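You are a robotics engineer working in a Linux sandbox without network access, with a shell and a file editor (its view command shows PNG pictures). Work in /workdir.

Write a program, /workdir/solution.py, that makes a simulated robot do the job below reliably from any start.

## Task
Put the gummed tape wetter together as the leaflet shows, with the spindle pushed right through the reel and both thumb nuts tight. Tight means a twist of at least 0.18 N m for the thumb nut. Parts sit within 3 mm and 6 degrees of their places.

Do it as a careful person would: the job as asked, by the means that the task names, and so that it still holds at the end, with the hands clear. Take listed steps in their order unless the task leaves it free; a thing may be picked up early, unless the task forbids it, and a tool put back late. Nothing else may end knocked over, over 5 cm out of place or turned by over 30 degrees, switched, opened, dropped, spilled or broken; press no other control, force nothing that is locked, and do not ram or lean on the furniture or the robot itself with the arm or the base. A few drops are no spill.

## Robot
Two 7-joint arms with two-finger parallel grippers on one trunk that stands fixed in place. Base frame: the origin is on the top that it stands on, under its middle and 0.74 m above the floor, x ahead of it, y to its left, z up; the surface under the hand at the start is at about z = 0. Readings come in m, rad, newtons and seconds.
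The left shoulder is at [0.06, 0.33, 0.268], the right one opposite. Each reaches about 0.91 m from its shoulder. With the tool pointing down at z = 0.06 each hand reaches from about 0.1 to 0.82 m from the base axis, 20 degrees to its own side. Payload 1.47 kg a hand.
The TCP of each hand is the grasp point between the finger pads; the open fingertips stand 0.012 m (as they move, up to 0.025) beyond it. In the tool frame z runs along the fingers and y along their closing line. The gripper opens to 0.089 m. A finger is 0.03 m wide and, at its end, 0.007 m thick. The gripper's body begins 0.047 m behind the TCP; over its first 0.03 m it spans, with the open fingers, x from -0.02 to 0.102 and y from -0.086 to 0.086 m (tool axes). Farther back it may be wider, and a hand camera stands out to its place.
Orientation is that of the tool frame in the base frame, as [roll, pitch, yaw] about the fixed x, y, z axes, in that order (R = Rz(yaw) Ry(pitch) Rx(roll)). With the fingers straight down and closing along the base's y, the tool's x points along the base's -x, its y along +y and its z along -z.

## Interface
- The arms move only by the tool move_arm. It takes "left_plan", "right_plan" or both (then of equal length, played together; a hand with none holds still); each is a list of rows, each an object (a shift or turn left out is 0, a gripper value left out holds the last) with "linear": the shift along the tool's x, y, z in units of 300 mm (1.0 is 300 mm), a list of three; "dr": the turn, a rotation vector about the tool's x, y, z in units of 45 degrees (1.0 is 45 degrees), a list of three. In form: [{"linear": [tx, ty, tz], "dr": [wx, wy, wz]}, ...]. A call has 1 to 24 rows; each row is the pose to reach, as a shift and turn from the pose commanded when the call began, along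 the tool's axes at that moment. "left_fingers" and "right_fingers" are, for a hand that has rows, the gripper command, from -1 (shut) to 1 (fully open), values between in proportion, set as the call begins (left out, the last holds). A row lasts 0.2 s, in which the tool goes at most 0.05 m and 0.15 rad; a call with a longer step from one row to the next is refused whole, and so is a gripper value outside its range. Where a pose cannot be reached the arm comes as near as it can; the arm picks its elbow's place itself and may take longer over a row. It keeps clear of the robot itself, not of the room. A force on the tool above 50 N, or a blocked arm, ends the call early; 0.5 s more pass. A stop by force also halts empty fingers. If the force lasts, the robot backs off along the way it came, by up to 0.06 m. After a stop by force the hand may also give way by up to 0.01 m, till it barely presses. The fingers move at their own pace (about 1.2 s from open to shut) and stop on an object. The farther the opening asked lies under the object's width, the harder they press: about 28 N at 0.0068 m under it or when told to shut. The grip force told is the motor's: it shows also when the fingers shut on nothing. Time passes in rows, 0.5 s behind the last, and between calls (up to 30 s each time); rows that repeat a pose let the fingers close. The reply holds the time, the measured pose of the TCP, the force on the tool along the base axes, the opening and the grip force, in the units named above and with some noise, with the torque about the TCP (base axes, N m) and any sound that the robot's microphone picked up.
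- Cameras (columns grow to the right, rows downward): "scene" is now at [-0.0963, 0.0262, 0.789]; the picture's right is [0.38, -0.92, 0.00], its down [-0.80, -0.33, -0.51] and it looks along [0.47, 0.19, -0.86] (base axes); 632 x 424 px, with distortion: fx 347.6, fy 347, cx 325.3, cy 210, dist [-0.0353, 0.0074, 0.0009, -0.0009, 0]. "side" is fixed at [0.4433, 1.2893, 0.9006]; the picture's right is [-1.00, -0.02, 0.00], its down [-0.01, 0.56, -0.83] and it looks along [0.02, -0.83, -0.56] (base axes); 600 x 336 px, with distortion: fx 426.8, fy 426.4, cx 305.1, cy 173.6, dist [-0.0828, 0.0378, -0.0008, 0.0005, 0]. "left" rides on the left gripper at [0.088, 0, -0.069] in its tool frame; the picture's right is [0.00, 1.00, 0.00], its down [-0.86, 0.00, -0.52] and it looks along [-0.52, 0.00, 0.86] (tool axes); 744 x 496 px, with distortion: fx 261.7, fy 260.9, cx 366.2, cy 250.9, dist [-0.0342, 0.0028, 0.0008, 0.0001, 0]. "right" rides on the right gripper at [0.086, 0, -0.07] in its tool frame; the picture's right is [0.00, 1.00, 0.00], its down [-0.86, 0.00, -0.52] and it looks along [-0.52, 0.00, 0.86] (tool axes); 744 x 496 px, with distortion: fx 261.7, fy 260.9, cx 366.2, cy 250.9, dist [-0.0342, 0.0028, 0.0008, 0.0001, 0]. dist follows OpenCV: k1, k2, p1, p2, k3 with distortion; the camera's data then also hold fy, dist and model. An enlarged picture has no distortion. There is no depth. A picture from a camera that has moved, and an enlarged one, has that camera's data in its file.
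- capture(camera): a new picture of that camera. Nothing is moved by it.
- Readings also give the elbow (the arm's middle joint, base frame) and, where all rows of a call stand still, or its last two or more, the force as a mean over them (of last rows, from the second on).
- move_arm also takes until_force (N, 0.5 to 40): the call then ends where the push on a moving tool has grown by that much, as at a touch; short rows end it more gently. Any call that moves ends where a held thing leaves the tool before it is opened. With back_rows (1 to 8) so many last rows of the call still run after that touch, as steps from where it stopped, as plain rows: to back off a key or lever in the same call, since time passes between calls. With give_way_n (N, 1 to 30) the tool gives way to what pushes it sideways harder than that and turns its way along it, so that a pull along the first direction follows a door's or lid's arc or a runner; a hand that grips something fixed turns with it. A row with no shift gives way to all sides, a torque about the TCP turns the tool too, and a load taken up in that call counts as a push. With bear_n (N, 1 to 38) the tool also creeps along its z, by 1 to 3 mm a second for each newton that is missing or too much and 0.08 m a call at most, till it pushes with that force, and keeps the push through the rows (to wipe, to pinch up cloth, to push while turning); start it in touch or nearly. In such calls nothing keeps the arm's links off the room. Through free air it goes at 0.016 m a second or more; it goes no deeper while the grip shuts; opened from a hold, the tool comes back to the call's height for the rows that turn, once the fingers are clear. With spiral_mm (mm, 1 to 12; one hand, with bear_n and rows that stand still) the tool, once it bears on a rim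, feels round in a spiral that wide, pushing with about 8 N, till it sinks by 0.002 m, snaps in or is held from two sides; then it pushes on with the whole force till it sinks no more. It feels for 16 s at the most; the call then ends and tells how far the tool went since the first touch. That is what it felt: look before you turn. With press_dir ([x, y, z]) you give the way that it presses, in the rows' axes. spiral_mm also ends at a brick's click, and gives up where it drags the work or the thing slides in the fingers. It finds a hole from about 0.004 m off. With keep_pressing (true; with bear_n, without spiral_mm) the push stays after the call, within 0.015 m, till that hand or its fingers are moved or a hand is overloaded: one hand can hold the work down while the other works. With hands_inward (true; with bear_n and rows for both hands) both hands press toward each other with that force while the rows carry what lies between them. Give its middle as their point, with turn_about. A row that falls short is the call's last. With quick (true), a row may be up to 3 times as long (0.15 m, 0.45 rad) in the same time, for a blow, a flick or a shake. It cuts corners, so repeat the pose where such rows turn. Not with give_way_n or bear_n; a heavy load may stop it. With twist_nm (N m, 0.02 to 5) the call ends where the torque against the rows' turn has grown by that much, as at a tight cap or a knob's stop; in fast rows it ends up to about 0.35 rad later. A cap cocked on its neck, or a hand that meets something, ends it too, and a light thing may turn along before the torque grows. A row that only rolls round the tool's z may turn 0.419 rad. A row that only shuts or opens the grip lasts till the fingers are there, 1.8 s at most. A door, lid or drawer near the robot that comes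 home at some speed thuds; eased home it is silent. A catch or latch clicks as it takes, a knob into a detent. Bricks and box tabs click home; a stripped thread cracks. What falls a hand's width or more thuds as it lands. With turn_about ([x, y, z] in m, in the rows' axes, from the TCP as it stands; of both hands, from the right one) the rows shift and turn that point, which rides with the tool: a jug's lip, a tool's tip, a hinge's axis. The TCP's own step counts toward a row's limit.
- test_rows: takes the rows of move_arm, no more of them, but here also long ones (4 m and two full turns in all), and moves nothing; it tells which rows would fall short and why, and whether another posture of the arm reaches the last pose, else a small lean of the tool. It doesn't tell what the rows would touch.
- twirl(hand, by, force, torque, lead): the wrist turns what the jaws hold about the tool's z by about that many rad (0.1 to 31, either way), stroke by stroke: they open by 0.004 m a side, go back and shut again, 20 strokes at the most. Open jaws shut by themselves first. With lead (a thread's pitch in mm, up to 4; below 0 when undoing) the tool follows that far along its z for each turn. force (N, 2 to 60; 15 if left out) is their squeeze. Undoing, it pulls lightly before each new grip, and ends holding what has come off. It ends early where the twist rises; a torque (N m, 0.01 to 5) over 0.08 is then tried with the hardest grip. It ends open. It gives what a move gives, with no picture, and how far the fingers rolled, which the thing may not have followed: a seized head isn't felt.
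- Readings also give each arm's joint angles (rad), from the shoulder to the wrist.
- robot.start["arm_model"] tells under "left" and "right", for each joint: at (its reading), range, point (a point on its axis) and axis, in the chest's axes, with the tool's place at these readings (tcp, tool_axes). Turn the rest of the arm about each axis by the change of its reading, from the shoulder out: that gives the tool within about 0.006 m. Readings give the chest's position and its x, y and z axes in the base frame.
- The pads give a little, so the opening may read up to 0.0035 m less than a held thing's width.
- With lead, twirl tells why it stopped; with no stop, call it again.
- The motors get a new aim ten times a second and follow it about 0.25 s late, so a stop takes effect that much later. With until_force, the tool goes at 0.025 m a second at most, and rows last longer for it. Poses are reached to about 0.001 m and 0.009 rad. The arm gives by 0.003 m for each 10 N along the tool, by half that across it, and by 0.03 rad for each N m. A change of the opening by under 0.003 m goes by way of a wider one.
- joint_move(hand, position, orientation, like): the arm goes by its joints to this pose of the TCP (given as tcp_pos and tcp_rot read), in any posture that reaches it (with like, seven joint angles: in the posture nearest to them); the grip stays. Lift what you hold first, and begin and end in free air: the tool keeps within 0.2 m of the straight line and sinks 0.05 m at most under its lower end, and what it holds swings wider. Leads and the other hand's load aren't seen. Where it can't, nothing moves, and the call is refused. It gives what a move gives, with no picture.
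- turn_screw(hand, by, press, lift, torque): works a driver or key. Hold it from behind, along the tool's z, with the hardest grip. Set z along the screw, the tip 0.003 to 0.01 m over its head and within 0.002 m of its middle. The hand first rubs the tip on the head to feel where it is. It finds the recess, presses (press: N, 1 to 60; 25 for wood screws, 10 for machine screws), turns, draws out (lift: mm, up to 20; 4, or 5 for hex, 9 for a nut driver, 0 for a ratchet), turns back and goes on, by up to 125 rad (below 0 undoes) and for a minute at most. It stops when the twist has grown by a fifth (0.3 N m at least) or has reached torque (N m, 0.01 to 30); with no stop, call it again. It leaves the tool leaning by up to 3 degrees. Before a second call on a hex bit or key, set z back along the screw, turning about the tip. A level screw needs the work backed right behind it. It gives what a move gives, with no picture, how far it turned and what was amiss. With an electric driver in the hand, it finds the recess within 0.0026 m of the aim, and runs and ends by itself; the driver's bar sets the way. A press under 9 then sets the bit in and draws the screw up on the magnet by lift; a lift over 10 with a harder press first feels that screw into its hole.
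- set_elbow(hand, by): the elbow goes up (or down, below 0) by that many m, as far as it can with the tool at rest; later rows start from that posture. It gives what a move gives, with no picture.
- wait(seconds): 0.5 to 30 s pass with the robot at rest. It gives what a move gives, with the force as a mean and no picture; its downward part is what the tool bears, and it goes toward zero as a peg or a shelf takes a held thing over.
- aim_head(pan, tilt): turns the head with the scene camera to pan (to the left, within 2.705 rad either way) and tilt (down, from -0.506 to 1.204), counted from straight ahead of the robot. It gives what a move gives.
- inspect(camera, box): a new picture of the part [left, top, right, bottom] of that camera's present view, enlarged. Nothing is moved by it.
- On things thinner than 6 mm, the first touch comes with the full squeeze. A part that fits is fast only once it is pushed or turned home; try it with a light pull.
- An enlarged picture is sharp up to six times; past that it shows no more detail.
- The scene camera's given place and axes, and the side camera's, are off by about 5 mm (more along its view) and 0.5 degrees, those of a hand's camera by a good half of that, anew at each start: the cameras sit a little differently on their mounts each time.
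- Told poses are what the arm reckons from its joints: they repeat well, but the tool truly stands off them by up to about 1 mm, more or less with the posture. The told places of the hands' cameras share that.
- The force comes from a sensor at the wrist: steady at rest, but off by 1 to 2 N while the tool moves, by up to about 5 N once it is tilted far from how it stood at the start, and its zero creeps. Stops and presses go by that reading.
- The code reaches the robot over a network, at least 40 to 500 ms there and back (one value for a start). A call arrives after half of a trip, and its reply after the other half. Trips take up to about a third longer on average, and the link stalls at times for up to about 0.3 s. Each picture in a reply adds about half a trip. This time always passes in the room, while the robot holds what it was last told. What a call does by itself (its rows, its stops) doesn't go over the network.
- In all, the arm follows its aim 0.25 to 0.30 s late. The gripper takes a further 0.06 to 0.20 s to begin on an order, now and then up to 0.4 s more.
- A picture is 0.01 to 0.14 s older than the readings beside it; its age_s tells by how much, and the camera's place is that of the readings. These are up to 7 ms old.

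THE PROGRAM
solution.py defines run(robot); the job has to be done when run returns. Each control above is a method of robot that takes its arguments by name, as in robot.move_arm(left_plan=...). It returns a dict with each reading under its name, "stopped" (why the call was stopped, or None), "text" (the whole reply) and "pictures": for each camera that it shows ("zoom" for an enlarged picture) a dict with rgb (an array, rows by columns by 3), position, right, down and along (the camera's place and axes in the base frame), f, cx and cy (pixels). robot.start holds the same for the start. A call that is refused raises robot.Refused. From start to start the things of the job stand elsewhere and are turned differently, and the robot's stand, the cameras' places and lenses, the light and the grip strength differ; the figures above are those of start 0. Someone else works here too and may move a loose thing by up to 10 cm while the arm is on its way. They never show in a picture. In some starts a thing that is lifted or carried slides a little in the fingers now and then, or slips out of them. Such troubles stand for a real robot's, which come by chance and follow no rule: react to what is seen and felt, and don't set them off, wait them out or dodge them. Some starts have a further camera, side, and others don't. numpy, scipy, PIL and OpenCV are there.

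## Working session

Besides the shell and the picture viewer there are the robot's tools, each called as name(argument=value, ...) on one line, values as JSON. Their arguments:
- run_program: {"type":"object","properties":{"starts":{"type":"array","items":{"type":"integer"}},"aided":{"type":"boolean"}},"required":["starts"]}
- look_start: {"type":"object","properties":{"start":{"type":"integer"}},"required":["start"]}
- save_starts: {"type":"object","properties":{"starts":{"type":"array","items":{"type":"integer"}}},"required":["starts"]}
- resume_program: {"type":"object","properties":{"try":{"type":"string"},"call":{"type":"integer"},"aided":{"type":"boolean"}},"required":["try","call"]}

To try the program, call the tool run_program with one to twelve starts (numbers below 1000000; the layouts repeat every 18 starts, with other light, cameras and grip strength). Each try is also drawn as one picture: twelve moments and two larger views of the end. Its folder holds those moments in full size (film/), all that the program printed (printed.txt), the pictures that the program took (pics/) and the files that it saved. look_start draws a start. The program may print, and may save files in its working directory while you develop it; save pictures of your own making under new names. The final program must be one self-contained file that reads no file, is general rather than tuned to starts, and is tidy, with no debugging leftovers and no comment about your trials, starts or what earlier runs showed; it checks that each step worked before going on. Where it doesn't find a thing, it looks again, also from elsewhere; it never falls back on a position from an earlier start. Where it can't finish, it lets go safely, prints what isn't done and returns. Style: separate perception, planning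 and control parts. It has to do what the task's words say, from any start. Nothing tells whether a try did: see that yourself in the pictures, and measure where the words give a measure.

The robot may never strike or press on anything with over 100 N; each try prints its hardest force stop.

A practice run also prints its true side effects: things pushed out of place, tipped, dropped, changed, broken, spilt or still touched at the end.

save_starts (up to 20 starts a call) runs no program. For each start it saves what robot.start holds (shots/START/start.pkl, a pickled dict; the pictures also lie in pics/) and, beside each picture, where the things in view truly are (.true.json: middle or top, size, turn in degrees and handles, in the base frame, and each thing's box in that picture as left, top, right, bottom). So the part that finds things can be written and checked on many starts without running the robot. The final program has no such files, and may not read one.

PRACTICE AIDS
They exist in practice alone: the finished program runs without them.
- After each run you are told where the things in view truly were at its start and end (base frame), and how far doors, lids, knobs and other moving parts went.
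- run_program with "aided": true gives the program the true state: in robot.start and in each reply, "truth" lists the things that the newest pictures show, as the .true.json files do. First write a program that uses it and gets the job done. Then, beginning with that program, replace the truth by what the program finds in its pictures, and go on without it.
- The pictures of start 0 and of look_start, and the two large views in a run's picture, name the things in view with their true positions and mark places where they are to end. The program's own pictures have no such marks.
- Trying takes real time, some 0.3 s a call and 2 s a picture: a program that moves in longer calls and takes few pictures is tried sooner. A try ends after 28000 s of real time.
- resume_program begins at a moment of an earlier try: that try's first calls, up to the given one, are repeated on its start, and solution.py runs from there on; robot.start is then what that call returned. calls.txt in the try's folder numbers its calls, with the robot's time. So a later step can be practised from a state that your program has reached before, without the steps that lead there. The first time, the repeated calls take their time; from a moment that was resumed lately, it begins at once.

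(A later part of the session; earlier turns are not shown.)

```bash
cd /workdir; cat src/5_body.py src/6_job.py | head -c 29000
```

```text
# =============================================================================================
# Control: the robot's controls, in terms of poses
# =============================================================================================

class Body:
    """The arms, the hands and the cameras."""
    FULL_OPENING = 0.0888

    def __init__(self, robot):
        self.robot = robot
        self.readings = robot.start
        chest = pose(robot.start["chest position"])
        chest[:3, :3] = np.transpose(robot.start["chest axes"])
        self.arms = {hand: Arm(robot.start["arm_model"][hand], chest) for hand in HANDS}
        self.aims = {hand: self.tool(hand) for hand in HANDS}
        self.mounts = {hand: np.eye(4) for hand in HANDS}
        self.wide = {}

    def call(self, control, **arguments):
        """Runs a control and returns why it was stopped, if it was."""
        try:
            self.readings = getattr(self.robot, control)(**arguments)
        except self.robot.Refused as refusal:
            raise Setback(f"{control} was refused: {refusal}") from refusal
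        return self.readings["stopped"]

    def tool(self, hand):
        turn = Rotation.from_euler("xyz", self.readings[f"{hand}_tcp_rot"])
        return pose(self.readings[f"{hand}_tcp_pos"], turn.as_rotvec())

    def posture(self, hand):
        return np.array(self.readings[f"{hand}_joint angles"])

    def opening(self, hand):
        return self.readings[f"{hand}_grip_width"]

    def force(self, hand):
        return np.array(self.readings[f"{hand}_ft_force"])

    def twist(self, hand):
        """The torque with which a thing resists a turn about the tool's z."""
        return -np.array(self.readings[f"{hand}_ft_torque"]) @ self.tool(hand)[:3, 2]

    def swing(self, hand, posture, tool=None):
        """Moves by the joints to a posture."""
        tool = self.arms[hand].tool_at(posture) if tool is None else tool
        stopped = self.call("joint_move", hand=hand, position=tool[:3, 3].tolist(), like=posture.tolist(),
                            orientation=Rotation.from_rotvec(rotvec(tool)).as_euler("xyz").tolist())
        self.aims[hand] = self.tool(hand) if stopped else tool
        return stopped

    def glide(self, hand, *legs, **options):
        """Moves in straight lines; each leg is a pose and the length of the rows that lead to it."""
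        if apart(self.aims[hand], self.tool(hand)) > 6 * MM:
            self.aims[hand] = self.tool(hand)
        path = [self.aims[hand]]
        for goal, stride in legs:
            shift, turn = goal[:3, 3] - path[-1][:3, 3], rotvec(inv(path[-1]) @ goal)
            rolling = norm(shift) < 1e-6 and norm(turn[:2]) < 1e-6
            count = int(max(norm(shift) / stride, norm(turn) / (0.4 if rolling else 0.1))) + 1
            path += [shifted(path[-1], shift * share) @ pose(turn=turn * share)
                     for share in np.arange(1, count + 1) / count]
        for first in range(1, len(path), 24):
            chunk = path[first:first + 24]
            rows = [{"linear": (row[:3, 3] / 0.3).tolist(), "dr": (rotvec(row) / (45 * DEG)).tolist()}
                    for row in inv(self.aims[hand]) @ chunk]
            stopped = self.call("move_arm", **{f"{hand}_plan": rows}, **options)
            self.aims[hand] = self.tool(hand) if stopped else chunk[-1]
            if stopped:
                return stopped
        return None

    def settle(self, hand, goal, across):
        """Goes to a pose nearby, and makes up for what the joints lag square to the given direction."""
        aim = goal
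        for _ in range(3):
            stopped = self.glide(hand, (aim, 0.02))
            miss = goal[:3, 3] - self.tool(hand)[:3, 3]
            miss -= across * (miss @ across)
            if stopped or not 0.45 * MM < norm(miss) < 4 * MM:
                break
            aim = shifted(aim, 0.7 * miss)
        return stopped

    def fingers(self, hand, opening):
        order = float(np.clip(2 * opening / self.FULL_OPENING - 1, -1, 1))
        return self.call("move_arm", **{f"{hand}_plan": [{}], f"{hand}_fingers": order})

    def balls(self, hand):
        return self.arms[hand].balls(self.posture(hand)[None])[0]

    def hand_picture(self, hand, data):
        own = self.arms[hand].links(self.posture(hand)[None])[0, :-3]
        balls = np.vstack([fixed_balls(self.arms), own, self.balls(other_hand(hand))])
        picture = Picture(data, hand, balls, self.tool(hand), self.opening(hand))
        picture.place = picture.told @ self.mounts[hand]
        return picture

    def picture(self, hand):
        self.wide[hand] = self.hand_picture(hand, self.robot.capture(camera=hand)["pictures"][hand])
        return self.wide[hand]

    def close_up(self, hand, points):
        """An enlarged picture round some points."""
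        wide = self.wide[hand]
        pixels = np.clip(wide.project(apply(wide.tool @ inv(self.tool(hand)), points))[0], 0, wide.size)
        half = np.clip(max(np.ptp(pixels, axis=0) / wide.size) * 0.65, 1 / 11, 0.5) * wide.size
        middle = np.clip((pixels.min(0) + pixels.max(0)) / 2, half, wide.size - half)
        box = np.r_[middle - half, middle + half].astype(int).tolist()
        return self.hand_picture(hand, self.robot.inspect(camera=hand, box=box)["pictures"]["zoom"])

    def head_picture(self, pan, tilt):
        self.call("aim_head", pan=pan, tilt=tilt)
        balls = np.vstack([fixed_balls(self.arms), *map(self.balls, HANDS)])
        return Picture(self.robot.capture(camera="scene")["pictures"]["scene"], "scene", balls)


# =============================================================================================
# Control: moving about, looking, handling, and the job
# =============================================================================================

@dataclass(eq=False)
class Load:
    hand: str
    thing: Thing
    hold: Hold
    sure: bool = True            # whether the hold is known well enough to fit the part


class Pilot:
    """Takes the arms from place to place, clear of the room and of each other, and minds the load."""

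    def __init__(self, body, room):
        self.body, self.room = body, room
        self.load = None
        self.stance = None

    def check(self, stopped):
        """Raises a setback if a move was stopped, or if the load is no longer held as it was."""
        body, load = self.body, self.load
        if load:
            load.thing.place = body.tool(load.hand) @ inv(load.hold.tool)
            if abs(body.opening(load.hand) - load.hold.width) > 2.5 * MM or "left the tool" in (stopped or ""):
                body.call("wait", seconds=2)
                load.hold.width, load.sure = body.opening(load.hand), False
                if load.hold.width > 3 * MM:
                    raise Setback(f"the {load.thing.kind.name} has shifted in the fingers")
                self.room.things.remove(load.thing)
                self.load = None
                raise Surprise(f"the {load.thing.kind.name} has slipped out of the fingers")
        if stopped:
            raise Surprise(stopped)

    def glide(self, hand, *legs, **options):
        self.check(self.body.glide(hand, *legs, **options))

    def route(self, hand, posture, thorough):
        body, points, skip = self.body, hand_points(round(self.body.opening(hand) / MM)), []
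        if self.load and self.load.hand == hand:
            skip = [self.load.thing]
            points = np.vstack([points, apply(inv(self.load.hold.tool), skip[0].kind.shape.hull_points())])
        ends = np.array([body.posture(hand), posture])
        return plan_route(Course(self.room, hand, ends, points, skip, body.balls(other_hand(hand))), thorough)

    def follow(self, hand, route, tool=None):
        for waypoint in route[:-1]:
            self.check(self.body.swing(hand, waypoint))
        self.check(self.body.swing(hand, route[-1], tool))

    def park(self, hand, busy, passed):
        """Moves an arm away from some balls, if it is near them."""
        postures = plan_parking(self.room, hand, self.body.posture(hand), busy, passed)
        for thorough, posture in [*product([False], postures[:8]), *product([True], postures[::4])]:
            if route := self.route(hand, posture, thorough):
                return self.follow(hand, route)

    def make_way(self, hand, stances):
        """Parks the other arm if it is near the way of this one through the stances."""
        postures = np.array([self.body.posture(hand), *(p for s in stances for p in (s.posture, s.work_posture))])
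        path = np.vstack([np.linspace(a, b, int(joint_span(a, b) / 0.15) + 2) for a, b in zip(postures, postures[1:])])
        arm = self.body.arms[hand]
        self.park(other_hand(hand), np.vstack(arm.balls(postures[1:])), np.vstack(arm.balls(path)))

    def stand(self, stance):
        self.stance = stance
        self.make_way(stance.hand, [stance])
        route = self.route(stance.hand, stance.posture, True)
        if not route:
            raise Setback(f"there is no clear route for the {stance.hand} arm")
        self.follow(stance.hand, route, stance.ready)


class Scout:
    """Finds out where things are, and keeps the room up to date."""

    def __init__(self, pilot):
        self.pilot, self.body, self.room = pilot, pilot.body, pilot.room
        self.calibrated = set()

    def others(self, thing):
        return [other.body for other in self.room.things if other is not thing and apart(other.place, thing.place) < 0.45]

    def look_over(self, cells, height):
        """Takes pictures with the hands' cameras till each of the cells has been seen well twice."""
        pictures = [self.body.picture(hand) for hand in HANDS]
        views = [view for picture in pictures for view in plan_views(self.room, picture.camera, picture, cells, height)]
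        wanted = 2 - sum(coverage(self.room, picture, cells) for picture in pictures)

        def gain(view):
            stance, shown = view
            novelty = min(1, min(apart(stance.work, picture.tool) for picture in pictures) / 0.15)
            effort = 0.04 * stance.cost + 0.3 * joint_span(stance.posture, self.body.posture(stance.hand))
            return novelty * shown @ np.maximum(wanted, 0) ** 1.5 / (0.85 + effort)

        while views and gain(max(views, key=gain)) > min(14, len(cells) / 12):
            stance, _ = views.pop(np.argmax([gain(view) for view in views]))
            with suppress(Setback):
                self.pilot.stand(stance)
                pictures.append(self.body.picture(stance.hand))
                wanted -= coverage(self.room, pictures[-1], cells)
        return pictures

    def confirm(self, thing, pictures):
        """Where the pictures show a known thing: None if they show that it has gone."""
        others = self.others(thing)
        pictures = [p for p in best_pictures(pictures, thing, others) if p.sharpness(thing.place[:3, 3]) > 0.08]
        fit = fit_lying(thing, pictures, others, WIDE_SPANS)
        return thing.place if fit.length < 0.04 else fit.place if fit.support > 0.5 else None

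    def take_stock(self, pictures, cells, kinds=STOCK):
        """Checks the things known among the cells against the pictures, and searches for those that are missing."""
        room, chart = self.room, Chart([Colours(picture) for picture in pictures], cells)
        held = self.pilot.load and self.pilot.load.thing
        for thing in [thing for thing in room.things if not thing.step and thing is not held]:
            if norm(cells[:, :2] - thing.place[:2, 3], axis=1).min() < 0.1:
                place = self.confirm(thing, pictures)
                if thing.kind is FRAME:
                    found = search(chart, FRAME, []) if place is None else Thing(FRAME, place)
                    room.move_frame((found or thing).place)
                elif place is None:
                    room.things.remove(thing)
                else:
                    thing.place = place
        for thing in room.things:
            chart.cover(thing)
        for kind in kinds:
            while len(room.find(kind)) < STOCK[kind] and (found := search(chart, kind, room.things)):
                room.things.append(found)
                chart.cover(found)

    def calibrate(self, hand):
        """Finds how the hand's camera sits on its mount, from views of the frame from several sides."""
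        frame, pictures = self.room.frame, []
        for stance in plan_calibration(self.room, hand, frame.place):
            with suppress(Setback):
                self.pilot.stand(stance)
                pictures.append(self.body.picture(hand))
        fit = fit_edges(FRAME.shape, frame.place, pictures, (0.01, 0.01, 0.0005, 0.002, 0.002, 0.03), WIDE_SPANS,
                        self.others(frame), mount_slack=(0.004, 0.004, 0.008, 0.006, 0.006, 0.006))
        if len(pictures) > 1 and fit.support > 0.55:
            self.body.mounts[hand] = self.body.mounts[hand] @ fit.mount
            self.calibrated.add(hand)
            self.room.move_frame(fit.place)
        return pictures

    def survey(self):
        """Finds the bench and everything on it. The hands stay high till the tall things are known."""
        body, room = self.body, self.room
        pictures = [body.picture(hand) for hand in HANDS] + [body.head_picture(pan, 1.1) for pan in (-0.5, -1.5, 1.5, 0.5)]
        room.set_bench(*find_bench([Colours(picture) for picture in pictures]))
        room.floor = LEAFLET_TOP
        for height in (0.31, 0.36, 0.41):
            pictures = self.look_over(room.spots, height)
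            self.take_stock(pictures, room.spots, (FRAME, LEAFLET))
            if room.find(FRAME) and room.find(LEAFLET):
                break
        if not room.find(FRAME):
            raise Setback("the frame was not found")
        room.floor = REEL_TOP
        pictures += [picture for hand in HANDS for picture in self.calibrate(hand)]
        for picture in pictures:
            picture.place = picture.told @ body.mounts[picture.camera]
        self.take_stock(pictures, room.spots)
        room.floor = 0.0
        if room.missing():
            self.look_again()

    def look_again(self, near=None):
        """Looks at the bench round a point, and then at all of it for as long as something is missing."""
        room = self.room
        areas = [] if near is None else [(room.spots[norm(room.spots[:, :2] - near[:2], axis=1) < 0.22], 0.22)]
        for cells, height in [*areas, (room.spots, 0.31), (room.spots, 0.24)]:
            room.floor = LEAFLET_TOP if LEAFLET in room.missing() else REEL_TOP
            if len(cells):
                self.take_stock(self.look_over(cells, height), cells)
            room.floor = 0.0
            if not room.missing():
                break

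    def sight(self, hand, thing, spans):
        """Takes a close look at a thing that lies somewhere, and notes where exactly."""
        fit = fit_lying(thing, [self.body.close_up(hand, thing.corners())], self.others(thing), spans)
        if fit.support < 0.55:
            self.room.things.remove(thing)
            raise Surprise(f"the {thing.kind.name} is not where it was")
        thing.place = fit.place

    def sight_frame(self, pictures, spans):
        frame = self.room.frame
        fit = fit_edges(FRAME.shape, frame.place, pictures, (0.005, 0.005, 0.001, 0.003, 0.003, 0.02), spans, self.others(frame))
        if fit.support < 0.55:
            raise Surprise("the frame is not where it was")
        self.room.move_frame(fit.place)

    def sight_load(self, step, spans):
        """Looks at the held part and at the frame, and notes where exactly they are."""
        body, load = self.body, self.pilot.load
        thing, tool = load.thing, body.tool(load.hand)
        seat = Thing(thing.kind, step.seat(self.room.frame.place))
        pictures = [body.picture(load.hand), body.close_up(load.hand, np.vstack([thing.corners(), seat.corners()]))]
        fit = fit_held(thing, tool, pictures[1:])
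        if fit.support < 0.5:
            load.sure = False
            raise Setback(f"the {thing.kind.name} is not in the fingers as it was")
        thing.place, load.hold.tool = fit.place, inv(fit.place) @ tool
        self.sight_frame(pictures, spans)

    def sight_seat(self, hand, thing):
        """Looks at a part that was let go in the frame, and tells whether it sits in its place."""
        pictures = [self.body.picture(hand), self.body.close_up(hand, thing.corners())]
        self.sight_frame(pictures, FINE_SPANS)
        fit = fit_lying(thing, pictures[1:], self.others(thing), FINE_SPANS)
        if fit.support < 0.45:
            self.room.things.remove(thing)
            raise Surprise(f"the {thing.kind.name} is not where it was let go")
        seat = thing.step.seat(self.room.frame.place)
        thing.place = fit.place
        axis = 2 if thing.kind is NUT else 1
        return apart(seat, fit.place) < 2.8 * MM and abs(seat[:3, axis] @ fit.place[:3, axis]) > np.cos(5 * DEG)


class Fitter:
    """Picks parts up, sets them down, fits them, and screws the nuts tight."""
    TIGHT = 0.27    # N m, half as much again as is asked

    def __init__(self, scout):
        self.scout, self.pilot, self.body, self.room = scout, scout.pilot, scout.body, scout.room

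    def need_room(self, work, opening, thing):
        if self.room.hand_gaps(work[None], hand_points(round(opening / MM)), [thing])[0] < 0:
            raise Setback(f"there is no room for the hand at the {thing.kind.name}")

    def pick(self, thing, hold, stance):
        body, pilot, hand = self.body, self.pilot, stance.hand
        grip, opening = inv(thing.place) @ stance.work, hold.width + PICK_PLAY
        pilot.stand(stance)
        body.fingers(hand, opening)
        try:
            self.scout.sight(hand, thing, WIDE_SPANS)
            self.need_room(thing.place @ grip, opening, thing)
            pilot.check(body.settle(hand, thing.place @ grip @ pose(-0.035 * Z), stance.work[:3, 2]))
            self.scout.sight(hand, thing, FINE_SPANS)
            work = thing.place @ grip
            pilot.glide(hand, (work @ pose(-0.025 * Z), 0.005), (work, 0.004), until_force=8)
            body.fingers(hand, 0)
            if not -3.5 * MM < body.opening(hand) - hold.width < 2 * MM:
                raise Surprise(f"the fingers did not close on the {thing.kind.name}")
        except Setback:
            body.fingers(hand, opening)
            body.glide(hand, (body.tool(hand) @ pose(-0.06 * Z), 0.015))
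            raise
        tool, step = body.tool(hand), thing.step
        held = squared_hold(inv(thing.place) @ tool, hold.tool, thing.kind)
        pilot.load, thing.step = Load(hand, thing, Hold(held, body.opening(hand))), None
        if step:
            goal = goal_of(step, self.room.frame.place)
            pilot.glide(hand, (shifted(tool, goal.way_out * (goal.travel + CLEAR)), 0.005), until_force=20)
        else:
            lifted = shifted(tool, 0.012 * Z)
            pilot.glide(hand, (lifted, 0.006), (lifted @ pose(-0.08 * Z), 0.025))

    def let_go(self, away):
        """Opens the hand and draws it back along the fingers, then to the given pose."""
        load, self.pilot.load = self.pilot.load, None
        self.body.fingers(load.hand, load.hold.width + PUT_PLAY)
        self.pilot.glide(load.hand, (self.body.tool(load.hand) @ pose(-0.016 * Z), 0.006), (away, 0.03))

    def set_down(self, goal):
        """Lowers the load onto the bench till it is felt to stand, and lets go."""
        load = self.pilot.load
        found = plan_puts(self.room, load.hand, load.thing, load.hold, goal)
        if not found:
            raise Setback(f"the {load.thing.kind.name} cannot be set down there")
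        self.pilot.stand(found[0])
        stopped = self.body.glide(load.hand, (shifted(found[0].work, -0.02 * Z), 0.003), until_force=4)
        self.pilot.check(None)
        self.let_go(shifted(self.body.tool(load.hand), HOVER * Z))
        if not (stopped and load.sure):
            self.room.things.remove(load.thing)
            raise Surprise(f"the {load.thing.kind.name} has to be found again")

    def fit(self, step):
        """Brings the load before its seat, lines it up by sight, and pushes it home."""
        body, pilot, load = self.body, self.pilot, self.pilot.load
        hand, thing = load.hand, load.thing
        goal = goal_of(step, self.room.frame.place)
        found = plan_puts(self.room, hand, thing, load.hold, goal)
        if not found:
            load.sure = False
            raise Setback(f"the {thing.kind.name} cannot be fitted as it is held")
        stance, turn = found[0], thing.kind.alike()[found[0].index]
        pilot.stand(stance)

        def at(depth):
            return shifted(work, goal.way_out * depth)

        try:
            for spans in (WIDE_SPANS, FINE_SPANS):
                self.scout.sight_load(step, spans)
                goal = goal_of(step, self.room.frame.place)
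                work = goal.place @ turn @ load.hold.tool
                self.need_room(work, load.hold.width + PUT_PLAY, thing)
                pilot.check(body.settle(hand, at(goal.travel + 0.007), goal.way_out))
            work = shifted(body.aims[hand], goal.way_out * ((work - body.aims[hand])[:3, 3] @ goal.way_out))
            body.glide(hand, (at(goal.travel - 0.005), 0.002), (at(min(0.005, goal.travel - 0.005)), 0.005),
                       (at(-0.005), 0.0015), until_force=step.push)
            pilot.check(None)
            short = (body.tool(hand) - work)[:3, 3] @ goal.way_out
            print("   short", round(short / MM, 1), body.readings["stopped"], body.force(hand))  # DEV
            if short > (goal.travel + 1.5 * MM if thing.kind is NUT else 3 * MM):
                raise Setback(f"the {thing.kind.name} is caught {short / MM:.0f} mm before its seat")
        except Setback:
            depth = (body.tool(hand) - stance.ready)[:3, 3] @ goal.way_out
            body.glide(hand, (shifted(body.tool(hand), -depth * goal.way_out), 0.008))
            raise
        thing.place, thing.step = goal.place @ turn, step
        if thing.kind is NUT:
            pilot.load = None
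            self.screw_down(hand, thing)
            pilot.load = load
            self.let_go(shifted(body.tool(hand), (goal.travel + CLEAR) * Z))
        else:
            self.let_go(at(goal.travel + CLEAR))
        return self.scout.sight_seat(hand, thing)

    def screw_down(self, hand, nut):
        """Turns a nut that the fingers hold on its stud, stroke by stroke, till it is tight."""
        body, grip = self.body, NUT.grips[0]
        upright = pose(nut.place[:3, 3], Z * yaw_of(body.tool(hand))) @ DOWN @ pose(Z * (grip.depths[0] * MM - finger_reach(grip.width * MM)))
        first, last = plan_strokes(self.room, hand, body.posture(hand), upright, nut, body.balls(other_hand(hand)))
        start = body.aims[hand]
        body.glide(hand, *[(upright @ turned(Z, angle) @ inv(upright) @ start, 0.01) for angle in np.linspace(0, last, 7)[1:]], twist_nm=0.15)
        turned_by, snug = 0.0, False
        print("   strokes", first, last)  # DEV
        for _ in range(80):
            body.fingers(hand, grip.width * MM + PUT_PLAY)
            here = rotvec(inv(upright) @ body.tool(hand))[2]
            self.pilot.glide(hand, (upright @ turned(Z, here), 0.01), (upright @ turned(Z, first), 0.01))
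            zero, force = body.twist(hand), body.force(hand)
            body.fingers(hand, 0)
            if abs(body.opening(hand) - grip.width * MM) > 3 * MM:
                raise Surprise("the thumb nut is not on its stud")
            side = body.force(hand) - force  # DEV
            if not snug:
                snug = bool(body.glide(hand, (upright @ turned(Z, last), 0.01), twist_nm=0.12))
                turned_by += rotvec(inv(upright @ turned(Z, first)) @ body.tool(hand))[2]
                print(f"   stroke {turned_by:.1f} {side} {body.force(hand) - force} {body.twist(hand) - zero:.2f} {body.readings['stopped']}")  # DEV
                if turned_by > 60:
                    break
                continue
            twists = [0.0]
            for angle in np.arange(first + 0.13, min(last, first + 1.5), 0.13):
                self.pilot.glide(hand, (upright @ turned(Z, angle), 0.01))
                twists.append(body.twist(hand) - zero)
                if twists[-1] > self.TIGHT or (len(twists) > 5 and min(twists[-5:]) > 0.21):
                    print("   twists", np.round(twists, 2))  # DEV
                    return
            print("   twists", np.round(twists, 2))  # DEV
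            snug = max(twists) > 0.1
        raise Setback("the thumb nut does not come tight")


class Job:
    """Goes through the leaflet's steps, and tries each again after a setback."""
    TRIES = 10

    def __init__(self, robot):
        self.body = Body(robot)
        self.room = Room(self.body.arms)
        self.pilot = Pilot(self.body, self.room)
        self.scout = Scout(self.pilot)
        self.fitter = Fitter(self.scout)
        self.done = []

    def choose(self, step):
        """The part to take for a step, and the transfer that brings it to its seat or nearer to it."""
        room, goal = self.room, goal_of(step, self.room.frame.place)
        things = [thing for thing in room.things if thing.step is step] or [thing for thing in room.find(step.kind) if not thing.step]
        for plan in (plan_transfer, plan_relay):
            options = [(thing, transfer) for thing in things if (transfer := plan(room, thing, goal))]
            if options:
                return min(options, key=lambda option: option[1].cost)
        raise Surprise(f"there is no way to take the {step.kind.name}" if things else f"the {step.kind.name} was not found")

    def put_aside(self):
        load = self.pilot.load
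        for goal in islice(free_goals(self.room, load.thing, load.thing.place[:3, 3]), 40):
            if plan_puts(self.room, load.hand, load.thing, load.hold, goal):
                return self.fitter.set_down(goal)
        raise Setback(f"there is no place for the {load.thing.kind.name}")

    def advance(self, step):
        """Takes the next action toward a step, and tells whether the step is done with it."""
        if self.pilot.load and not self.pilot.load.sure:
            return self.put_aside()
        if not self.pilot.load:
            thing, transfer = self.choose(step)
            print("==", step.kind.name, transfer.pick.hand, round(transfer.cost, 1), "" if transfer.goal.step else "relay")  # DEV
            self.pilot.make_way(transfer.pick.hand, [transfer.pick, transfer.put])
            self.fitter.pick(thing, transfer.hold, transfer.pick)
            if not transfer.goal.step:
                return self.fitter.set_down(transfer.goal)
        return self.fitter.fit(step)

    def do(self, step):
        self.room.shunned.clear()
        for _ in range(self.TRIES):
            try:
                if self.advance(step):
                    return True
            except Setback as setback:
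                print(f"Setback: {setback}.")
                stance = self.pilot.stance
                self.room.shunned.append(stance)
                if isinstance(setback, Surprise):
                    self.scout.look_again(self.body.tool(stance.hand)[:3, 3])
        return False

    def withdraw(self):
        """Sets down whatever is still held, and takes both hands clear of the work."""
        for _ in range(3):
            with suppress(Setback):
                if self.pilot.load:
                    self.put_aside()
        for hand, frame in product(HANDS, self.room.find(FRAME)):
            with suppress(Setback):
                self.pilot.park(hand, *np.array([[(*frame.place[:3, 3], radius)] for radius in (0.1, 0.2)]))

    def run(self):
        try:
            self.scout.survey()
            for step in STEPS:
                if not self.do(step):
                    break
                self.done.append(step)
        except Setback as setback:
            print(f"Setback: {setback}.")
        self.withdraw()
        left = [step.kind.name for step in STEPS[len(self.done):]]
        print(f"Not done: {', '.join(left)}." if left else "The tape wetter is together, and both thumb nuts are tight.")


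def run(robot):
    Job(robot).run()
```

```bash
cd /workdir; cat src/2_fit.py src/3_find.py
```

```text
# =============================================================================================
# Perception: pictures, and fitting the edges of a shape to them
# =============================================================================================

def camera_pose(data):
    result = pose(data["position"])
    result[:3, :3] = np.column_stack([data["right"], data["down"], data["along"]])
    return result


def behind_balls(eye, points, balls):
    """Which points are hidden from the eye by one of the balls (x, y, z, radius)."""
    toward = balls[:, :3] - eye
    along = unit(points - eye) @ toward.T
    return ((along > 0) & ((toward ** 2).sum(1) - along ** 2 < balls[:, 3] ** 2)
            & (along < norm(points - eye, axis=1)[:, None] + balls[:, 3])).any(1)


def behind_bodies(eye, points, bodies, grow=0.8 * MM):
    """Which points are hidden from the eye by one of the bodies (shape, pose)."""
    hidden = np.zeros(len(points), bool)
    for shape, place in bodies:
        corners = shape.hull_points()
        ball = np.r_[apply(place, corners.mean(0)), norm(corners - corners.mean(0), axis=1).max() + 2 * grow]
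        near = np.flatnonzero((norm(ball[:3] - eye) < 1.2 * ball[3]) | behind_balls(eye, points, ball[None]))
        if len(near):
            hidden[near] |= shape.hides(apply(inv(place), points[near]), apply(inv(place), eye), grow)
    return hidden


class Picture:
    """A picture with its camera, and the robot as it stood: the camera's own hand, and balls round the rest."""

    def __init__(self, data, camera, balls, tool=None, opening=0.0):
        self.camera, self.balls, self.tool = camera, balls, tool
        self.rgb = np.asarray(data["rgb"])
        self.size = np.array(self.rgb.shape[1::-1])
        self.focal = np.array([data["f"], data.get("fy", data["f"])])
        self.centre = np.array([data["cx"], data["cy"]])
        self.dist = np.asarray(data.get("dist", np.zeros(5)), float)
        self.told = camera_pose(data)
        self.place = self.told
        self.blockers = [(POST, np.eye(4))] + ([] if tool is None else [(hand_shape(round(opening / MM)), tool)])
        self.levels = []

    @property
    def eye(self):
        return self.place[:3, 3]

    def project(self, points):
        """Pixels and depths of points; whatever lies far out of view gets the pixel (-1, -1)."""
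        local = (points - self.eye) @ self.place[:3, :3]
        depth = local[..., 2]
        x, y = local[..., 0] / np.maximum(depth, 1e-6), local[..., 1] / np.maximum(depth, 1e-6)
        k1, k2, p1, p2, k3 = self.dist
        r2 = np.minimum(x * x + y * y, 4.0)
        gain = 1 + r2 * (k1 + r2 * (k2 + r2 * k3))
        bent = np.stack([x * gain + 2 * p1 * x * y + p2 * (r2 + 2 * x * x),
                         y * gain + 2 * p2 * x * y + p1 * (r2 + 2 * y * y)], -1)
        return np.where((r2 < 4.0)[..., None], bent * self.focal + self.centre, -1.0), depth

    def inside(self, pixels, border=0):
        return ((pixels >= border) & (pixels <= self.size - 1 - border)).all(-1)

    def rays(self, pixels):
        matrix = np.array([[self.focal[0], 0, self.centre[0]], [0, self.focal[1], self.centre[1]], [0, 0, 1]])
        flat = cv2.undistortPoints(np.asarray(pixels, float).reshape(-1, 1, 2), matrix, self.dist)[:, 0]
        return np.c_[flat, np.ones(len(flat))] @ self.place[:3, :3].T

    def on_plane(self, pixels, height):
        rays = self.rays(pixels)
        return self.eye + rays * ((height - self.eye[2]) / np.minimum(rays[:, 2], -1e-3))[:, None]

    def sharpness(self, points):
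        """How much the picture tells about points on the bench: most from near by and from above."""
        toward = self.eye - points
        return (0.3 * np.maximum(toward[..., 2], 0)) ** 2 / (toward ** 2).sum(-1) ** 2

    def blocked(self, points, others=(), grow=0.8 * MM):
        return behind_balls(self.eye, points, self.balls) | behind_bodies(self.eye, points, [*self.blockers, *others], grow)

    def level(self, index):
        """The picture halved so many times, with the dark tones stretched, and the slope of its grain."""
        while len(self.levels) <= index:
            if self.levels:
                image = cv2.pyrDown(self.levels[-1][0])
            else:
                image = cv2.GaussianBlur(np.sqrt(self.rgb.astype(np.float32) / 255 + 0.02), (0, 0), 0.7)
            grain = np.median(norm(image[::4, 2::4] - image[::4, :-2:4], axis=2)) / 2
            self.levels.append((image, max(grain, 0.0008)))
        return self.levels[index]


@dataclass
class Fit:
    place: np.ndarray
    support: float      # the share of the edges in view that the pictures bear out
    length: float       # how much edge was in view
    mount: np.ndarray   # the correction of the camera's mount, where that was fitted too


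def visible_edges(shape, place, picture, others, step):
    """Points on the edges that the picture should show, in the shape's frame, and their directions."""
    eye = apply(inv(place), picture.eye)
    points, directions = shape.outline(eye, step)
    keep = picture.inside(picture.project(apply(place, points))[0], 4)
    keep &= norm(np.cross(directions, unit(points - eye)), axis=1) > 0.3
    points, directions = points[keep], directions[keep]
    if len(points):
        keep = ~shape.hides(points, eye, -0.25 * MM) & ~picture.blocked(apply(place, points), others)
        points, directions = points[keep], directions[keep]
    return points, directions


def seek_edges(picture, points, directions, span):
    """Looks across each edge point, within the span, for the picture's edge.

    Returns the direction in which a shift of the point shows, how far along it the edge lies, and
    how distinct it is (0 to 1).
    """
    pixels, depth = picture.project(points)
    along = unit(picture.project(points + 1e-4 * directions)[0] - pixels)
    across = np.c_[along[:, 1], -along[:, 0]]
    reach = span * picture.focal[0] / np.median(depth)
    level = int(max(0, np.ceil(np.log2(reach / 9))))
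    image, grain = picture.level(level)
    reach = max(reach / 2 ** level, 2.0)
    steps = np.arange(-np.ceil(reach) - 2, np.ceil(reach) + 3)
    profile = 0
    for aside in (-2.25, -0.75, 0.75, 2.25):
        spots = (pixels / 2 ** level + aside * along)[:, None] + steps[:, None] * across[:, None]
        profile = profile + cv2.remap(image, spots.astype(np.float32), None, cv2.INTER_LINEAR,
                                      borderMode=cv2.BORDER_REPLICATE)
    slope = norm(profile[:, 2:] - profile[:, :-2], axis=2) / 8
    before, here, after = slope[:, :-2], slope[:, 1:-1], slope[:, 2:]
    merit = ((here >= before) & (here > after)) * np.sqrt(here) * np.exp(-(steps[2:-2] / reach) ** 2)
    best = np.arange(len(points)), merit.argmax(1)
    nudge = 0.5 * (before[best] - after[best]) / (before[best] - 2 * here[best] + after[best] - 1e-9)
    offset = (steps[2:-2][best[1]] + np.clip(nudge, -0.5, 0.5)) * 2 ** level * depth / picture.focal[0]
    distinct = np.clip((here[best] / grain - 1.3) / 3, 0, 1) * (merit[best] > 0)
    flat = (pixels - picture.centre) / picture.focal
    return np.c_[across, -(across * flat).sum(1)] @ picture.place[:3, :3].T, offset, distinct


def fit_edges(shape, guess, pictures, slack, spans, others=(), axes=None, mount_slack=(0,) * 6):
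    """Moves a shape from the guess till its edges lie on those of the pictures.

    slack: how far the guess may be off, as three shifts and three turns along the given axes (the
    shape's own if left out). spans: how far to look for edges, round by round. With mount_slack the
    mount of the camera that took the pictures is fitted as well.
    """
    axes = (guess if axes is None else axes)[:3, :3]
    scale = np.r_[slack, mount_slack]
    step = np.clip(norm(np.ptp(shape.hull_points(), axis=0)) / 90, 0.7 * MM, 3 * MM)
    cameras = [picture.place for picture in pictures]
    state, place, support, count = np.zeros(12), guess, 0.0, 0
    for span in spans:
        views = [(p, *visible_edges(shape, place, p, others, step)) for p in pictures]
        views = [view for view in views if len(view[1])]
        count = sum(len(view[1]) for view in views)
        if count < 12:
            support = 0.0
            break
        for _ in range(2):
            rows, offsets, weights, fine = [], [], [], []
            for picture, points, directions in views:
                points = apply(place, points)
                normal, offset, distinct = seek_edges(picture, points, directions @ place[:3, :3].T, span)
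                lens = picture.place[:3, :3]
                rows.append(np.c_[normal @ axes, np.cross(points - place[:3, 3], normal) @ axes,
                                  -normal @ lens, -np.cross(points - picture.eye, normal) @ lens] * scale)
                offsets.append(offset)
                weights.append(distinct)
                fine.append(np.maximum(0.9 * norm(points - picture.eye, axis=1) / picture.focal[0], 0.45 * MM))
            rows, offsets, weights, fine = map(np.concatenate, (rows, offsets, weights, fine))
            width = np.maximum(span / 3, fine / 2)
            change = np.zeros(12)
            for _ in range(4):
                pull = weights / (width ** 2 + (offsets - rows @ change) ** 2) / 6
                change = np.linalg.solve(rows.T * pull @ rows + np.eye(12), rows.T * pull @ offsets - state)
            support = np.mean(weights * np.exp(-0.5 * ((offsets - rows @ change) / fine) ** 2))
            state += change
            shift, turn, *mount = (state * scale).reshape(4, 3)
            place = pose(guess[:3, 3] + axes @ shift, axes @ turn) @ pose(-guess[:3, 3]) @ guess
            for picture, camera in zip(pictures, cameras):
                picture.place = camera @ pose(*mount)
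    for picture, camera in zip(pictures, cameras):
        picture.place = camera
    return Fit(place, support, count * step, pose(*(state * scale)[6:].reshape(2, 3)))


WIDE_SPANS = (0.012, 0.008, 0.005, 0.003, 0.0015, 0.001)
FINE_SPANS = (0.004, 0.002, 0.001)


def clearly_better(fit, other):
    return other if other.support > fit.support + 0.07 else fit


def fit_lying(thing, pictures, others, spans):
    """Fits a thing that lies at about the height and the lean noted for it, unless the pictures insist on others."""
    kind = thing.kind
    turn = 0.0 if kind is NUT else 0.1
    lean = {REEL: 0.03, SPINDLE: 0.05}.get(kind, 0.01 if kind.grips else 0.003)
    fit = fit_edges(kind.shape, thing.place, pictures, (0.008, 0.008, 0.0007, lean, 0, turn), spans, others)
    if kind.grips and fit.support < 0.8:
        tip = 0 if len(kind.rolls) > 1 else 0.15
        slack = (0.008, 0.008, 0.006, 0.15, tip, turn)
        fit = clearly_better(fit, fit_edges(kind.shape, thing.place, pictures, slack, WIDE_SPANS, others))
    return fit


def fit_held(thing, tool, pictures):
    """Fits a part between the fingers, where it can only have slid or turned in the plane of the pads."""
    shape, tip = thing.kind.shape, 0.0 if thing.kind is REEL else 1.0
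    fit = fit_edges(shape, thing.place, pictures, (0.0012, 0.0003, 0.0006, 0.005, 0.015 * tip, 0.005), FINE_SPANS[1:], axes=tool)
    for slide, spans in ((0.003, FINE_SPANS), (0.008, WIDE_SPANS)):
        if fit.support < 0.85:
            slack = (slide, 0.0003, slide, 0.005, 30 * slide * tip, 0.005)
            fit = clearly_better(fit, fit_edges(shape, thing.place, pictures, slack, spans, axes=tool))
    return fit


# =============================================================================================
# Perception: finding the bench and the things on it by their colours
# =============================================================================================
# Colours are judged against the blue bench top nearby, which takes out the cast and the exposure
# of the camera and the colour of the light.

BENCH, GREY, DARK, LIGHT, RED, WOOD, YELLOW, PAPER = range(8)


def ramp(values, zero, one):
    return np.clip((values - zero) / (one - zero), 0, 1)


def blur(image, sigma):
    return cv2.GaussianBlur(image, (0, 0), sigma)


def sample(image, pixels):
    spots = np.resize(pixels.astype(np.float32), (len(pixels) // 1000 + 1, 1000, 2))
    return cv2.remap(image, spots, None, cv2.INTER_LINEAR).reshape(-1, *image.shape[2:])[:len(pixels)]


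class Colours:
    """How much each pixel of a picture belongs to each class of colour, and where the view is open."""

    def __init__(self, picture):
        self.picture = picture
        width, height = picture.size // 3
        pixels = (grid(range(height), range(width))[:, ::-1] + 0.5) * picture.size / (width, height) - 0.5
        self.sights = picture.on_plane(pixels, 0)
        self.open = ~picture.blocked(self.sights, grow=3 * MM).reshape(height, width)
        warmth, greenness, brightness = self.against_bench().transpose(2, 0, 1)
        plain = ramp(warmth, 0.58, 0.44)
        grey = plain * ramp(warmth, 0.07, 0.15) * ramp(abs(greenness), 0.13, 0.08)
        dark = np.maximum(grey * ramp(brightness, 0.05, -0.25), plain * ramp(brightness, -0.35, -0.7))
        light = np.maximum(grey * ramp(brightness, -0.1, 0.3), plain * ramp(brightness, 0.25, 0.5))
        self.classes = {
            BENCH: ramp(warmth, 0.15, 0.08) * ramp(abs(greenness), 0.1, 0.05) * (1 - dark) * (1 - light),
            GREY: np.max([grey, dark, light], 0), DARK: dark, LIGHT: light,
            RED: ramp(greenness, -0.08, -0.18) * ramp(warmth, 0.35, 0.55),
            WOOD: ramp(warmth, 0.38, 0.52) * ramp(greenness, -0.1, -0.04) * ramp(greenness, 0.17, 0.11),
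            YELLOW: ramp(greenness, 0.1, 0.17) * ramp(warmth, 0.45, 0.7),
            PAPER: ramp(warmth, 0.15, 0.25) * ramp(warmth, 0.75, 0.6) * ramp(brightness, -0.1, 0.3)}

    def against_bench(self):
        """Warmth, greenness and brightness as logarithms, less those of the bench, the coolest thing in view."""
        red, green, blue = np.log(blur(self.picture.rgb.astype(np.float32), 0.9) + 8).transpose(2, 0, 1)
        tones = np.dstack([red - blue, green - (red + blue) / 2, (red + green + blue) / 3])
        coarse = cv2.resize(tones, self.open.shape[::-1], interpolation=cv2.INTER_AREA)
        usable = self.open & (coarse[..., 2] > 3.3) & (coarse[..., 2] < 5.45)
        bench = coarse[..., 0] < np.percentile(coarse[..., 0][usable] if usable.any() else 0, 3) + 0.07
        for sigma in (9, 9, 9, 9, 9, 9, 4):
            bench = cv2.morphologyEx((bench & usable).astype(np.float32), cv2.MORPH_OPEN, np.ones((3, 3))) + 1e-9
            sums = np.dstack([coarse * bench[..., None], bench])
            sums = blur(sums, sigma) + 0.02 * blur(sums, 16) + 1e-3 * sums.mean((0, 1))
            nearby = sums[..., :3] / sums[..., 3:]
            bench = (abs(coarse - nearby) < (0.075, 0.05, 0.6)).all(2)
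        return tones - cv2.resize(nearby, tuple(self.picture.size))

    def at(self, points, colour, open_view):
        """The colour's share at some points, and how much the picture has to say there."""
        pixels, _ = self.picture.project(points)
        weight = sample(open_view.astype(np.float32), (pixels - 1) / 3) * self.picture.inside(pixels, 2)
        return sample(self.classes[colour], pixels), weight


def find_bench(views):
    """The bench top: its pose, with y toward its back, and its half length and half depth."""
    axis = np.arange(-1.3, 1.3, 0.01)
    cells = grid(axis, axis, [0])
    shares, weights = np.array([view.at(cells, BENCH, view.open) for view in views]).swapaxes(0, 1)
    blue = (shares * weights).max(0) > 0.7
    blue = cv2.morphologyEx(blue.reshape(len(axis), -1).astype(np.uint8), cv2.MORPH_OPEN, np.ones((5, 5)))
    _, patches, stats, _ = cv2.connectedComponentsWithStats(cv2.dilate(blue, np.ones((9, 9))))
    points = cells[(blue * (patches == 1 + stats[1:, cv2.CC_STAT_AREA].argmax())).ravel() > 0]

    def bounds(turn):
        return np.percentile(apply(turned(Z, -turn), points)[:, :2], (0.1, 99.9), axis=0)

    turn = min(np.arange(-180, 0) * DEG, key=lambda turn: np.ptp(bounds(turn), axis=0) @ (1, 1.2))
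    low, high = bounds(turn)
    return turned(Z, turn) @ pose((*(low + high) / 2, 0)), (high - low) / 2


# What each kind shows from above, as patches: colour, height over its origin, x and y extent (mm).
LOOKS = {
    FRAME: ((RED, 8, (-174, 174), (-49, 49)),),
    LEAFLET: ((PAPER, 5, (-208, 208), (-93, -60)), (PAPER, 5, (-208, 208), (-93, 60))),
    HOLDER: ((WOOD, 6, (-95, 95), (-55, 55)),),
    RACK: ((WOOD, 5, (-112, 112), (-35, 35)),),
    BUNDLE: ((WOOD, 16, (-119, 119), (-36, 36)),),
    REEL: ((WOOD, 10, (-57, 57), (-8, 8)), (WOOD, 42, (-40, 40), (-8, 8))),
    TROUGH: ((YELLOW, 4, (-27, 27), (-22, 22)),),
    SPINDLE: ((DARK, 0, (-12, 12), (-45, 2)), (GREY, 0, (-11, 11), (-45, 44)), (LIGHT, 0, (-8, 8), (4, 42))),
    BAR: ((LIGHT, 3, (-11, 11), (-44, 44)), (GREY, 3, (-11, 11), (-44, 44))),
    WETTING: ((LIGHT, 0, (-19, 19), (-16, 16)), (GREY, 0, (-16, 16), (-22, 22))),
    PRESSURE: ((DARK, 0, (-11, 11), (-16, 16)), (GREY, 0, (-5, 5), (-33, 33))),
    GUIDE: ((YELLOW, 0, (-8, 8), (-16, 16)),),
    NUT: ((DARK, 3, (-10, 10), (-10, 10)), (GREY, 3, (-10, 10), (-10, 10))),
}


class Chart:
    """A part of the bench seen from above: at any height, how much of a colour the pictures agree on."""
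    CELL = 3 * MM

    def __init__(self, views, points):
        self.views, self.open = views, [view.open for view in views]
        axes = [np.arange(low, high, self.CELL) for low, high in zip(points.min(0)[:2] - 0.08, points.max(0)[:2] + 0.08)]
        self.cells, self.size = grid(*axes, [0]), [len(axis) for axis in axes]
        self.wanted = np.flatnonzero(cKDTree(points[:, :2]).query(self.cells[:, :2], distance_upper_bound=0.08)[0] < 1)

    def cover(self, thing):
        """Leaves out the pixels that a thing accounts for; where parts may lie on it, only those of its colour."""
        for index, view in enumerate(self.views):
            covered = behind_bodies(view.picture.eye, view.sights, [thing.body], 2.5 * MM).reshape(view.open.shape)
            if thing.kind in (FRAME, HOLDER, RACK):
                covered &= cv2.resize(view.classes[LOOKS[thing.kind][0][0]], covered.shape[::-1]) > 0.4
            self.open[index] = self.open[index] & ~covered

    def layer(self, colour, height):
        points = self.cells[self.wanted] + height * Z
        total, weights = 0, 0.01
        for view, mask in zip(self.views, self.open):
            share, weight = view.at(points, colour, mask)
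            weight = weight * view.picture.sharpness(points)
            total, weights = total + share * weight, weights + weight
        layer = np.zeros(len(self.cells), np.float32)
        layer[self.wanted] = total / weights
        return layer.reshape(self.size)

    def stencil(self, xs, ys, turn):
        """Weights that take the mean over a patch less the mean over a band round it."""
        band = min(5 + 0.05 * max(np.ptp(xs), np.ptp(ys)), 10)
        half = int((np.hypot(np.abs(xs).max(), np.abs(ys).max()) + 3 * band) * MM / self.CELL)
        axis = np.arange(-half, half + 1) * self.CELL / MM
        x, y, _ = apply(turned(Z, -turn), grid(axis, axis, [0])).T
        outside = np.max([xs[0] - x, x - xs[1], ys[0] - y, y - ys[1]], 0)
        inner, outer = ramp(outside, 1.5, -1.5), ramp(abs(outside - 1.3 * band), 0.8 * band, 0.4 * band)
        return (inner / inner.sum() - outer / outer.sum()).reshape(len(axis), -1).astype(np.float32)

    def matches(self, kind, height, count):
        """The best places for a thing of this kind with its origin at this height, each with its merit."""
        turns = np.arange(0, 360 if kind in (LEAFLET, SPINDLE) else 10 if kind is NUT else 180, 10 if kind.grips else 4) * DEG
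        merits = 0
        for colour, z, xs, ys in LOOKS[kind]:
            layer = self.layer(colour, height + z * MM)
            merits = merits + np.array([cv2.filter2D(layer, -1, self.stencil(xs, ys, turn), borderType=cv2.BORDER_CONSTANT)
                                        for turn in turns]).reshape(len(turns), -1) / len(LOOKS[kind])
        if kind is LEAFLET:    # it stands to be read, so it faces the robot
            merits *= np.c_[-np.sin(turns), np.cos(turns)] @ unit(self.cells[:, :2]).T > 0.2
        best, found = merits.max(0), []
        for _ in range(count):
            cell = best.argmax()
            found.append((best[cell], pose(self.cells[cell] + height * Z, Z * turns[merits[:, cell].argmax()])))
            best[norm(self.cells - self.cells[cell], axis=1) < (0.025 if kind.grips else 0.07)] = -1
        return found


def best_pictures(pictures, thing, others):
    """The few pictures that show a thing best, of those that show a good part of it."""
    points = thing.corners()
    points = points[::len(points) // 30 + 1] + 0.002 * Z
    seen = {picture: np.mean(picture.inside(picture.project(points)[0], 4) & ~picture.blocked(points, others))
            for picture in pictures}
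    return sorted((picture for picture in pictures if seen[picture] > 0.3),
                  key=lambda picture: -seen[picture] ** 2 * picture.sharpness(thing.place[:3, 3]))[:4]


def search(chart, kind, known):
    """A further thing of this kind, if the colours and the edges in the pictures bear one out."""
    heights = {REEL: (0.068,), GUIDE: (0.031, kind.rest)}.get(kind, (kind.rest,))
    guesses = [match for height in heights for match in chart.matches(kind, height, 3)]
    least = max(0.25, max(merit for merit, _ in guesses) - 0.15)
    guesses = [(merit, place) for merit, place in guesses if merit > least]
    if kind is REEL:
        guesses += [(0.55, holder.place @ pose((x, 0, 0.068))) for holder in known if holder.kind is HOLDER for x in (-0.025, 0.025)]
    turns = {FRAME: (0, 180), HOLDER: (0, 180), SPINDLE: (0, 180), WETTING: (0, 45, 90, 135)}.get(kind, (0,))
    spans = WIDE_SPANS if kind.grips else (0.02, *WIDE_SPANS)
    pictures, others = [view.picture for view in chart.views], [thing.body for thing in known]
    best, best_score = None, 0.8 if kind is LEAFLET else 1.02
    for (merit, place), turn in product(guesses, turns):
        guess = Thing(kind, place @ turned(Z, turn * DEG))
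        fit = fit_lying(guess, best_pictures(pictures, guess, others), others, spans)
        if merit + fit.support > best_score:
            best, best_score = Thing(kind, fit.place), merit + fit.support
    return best
```

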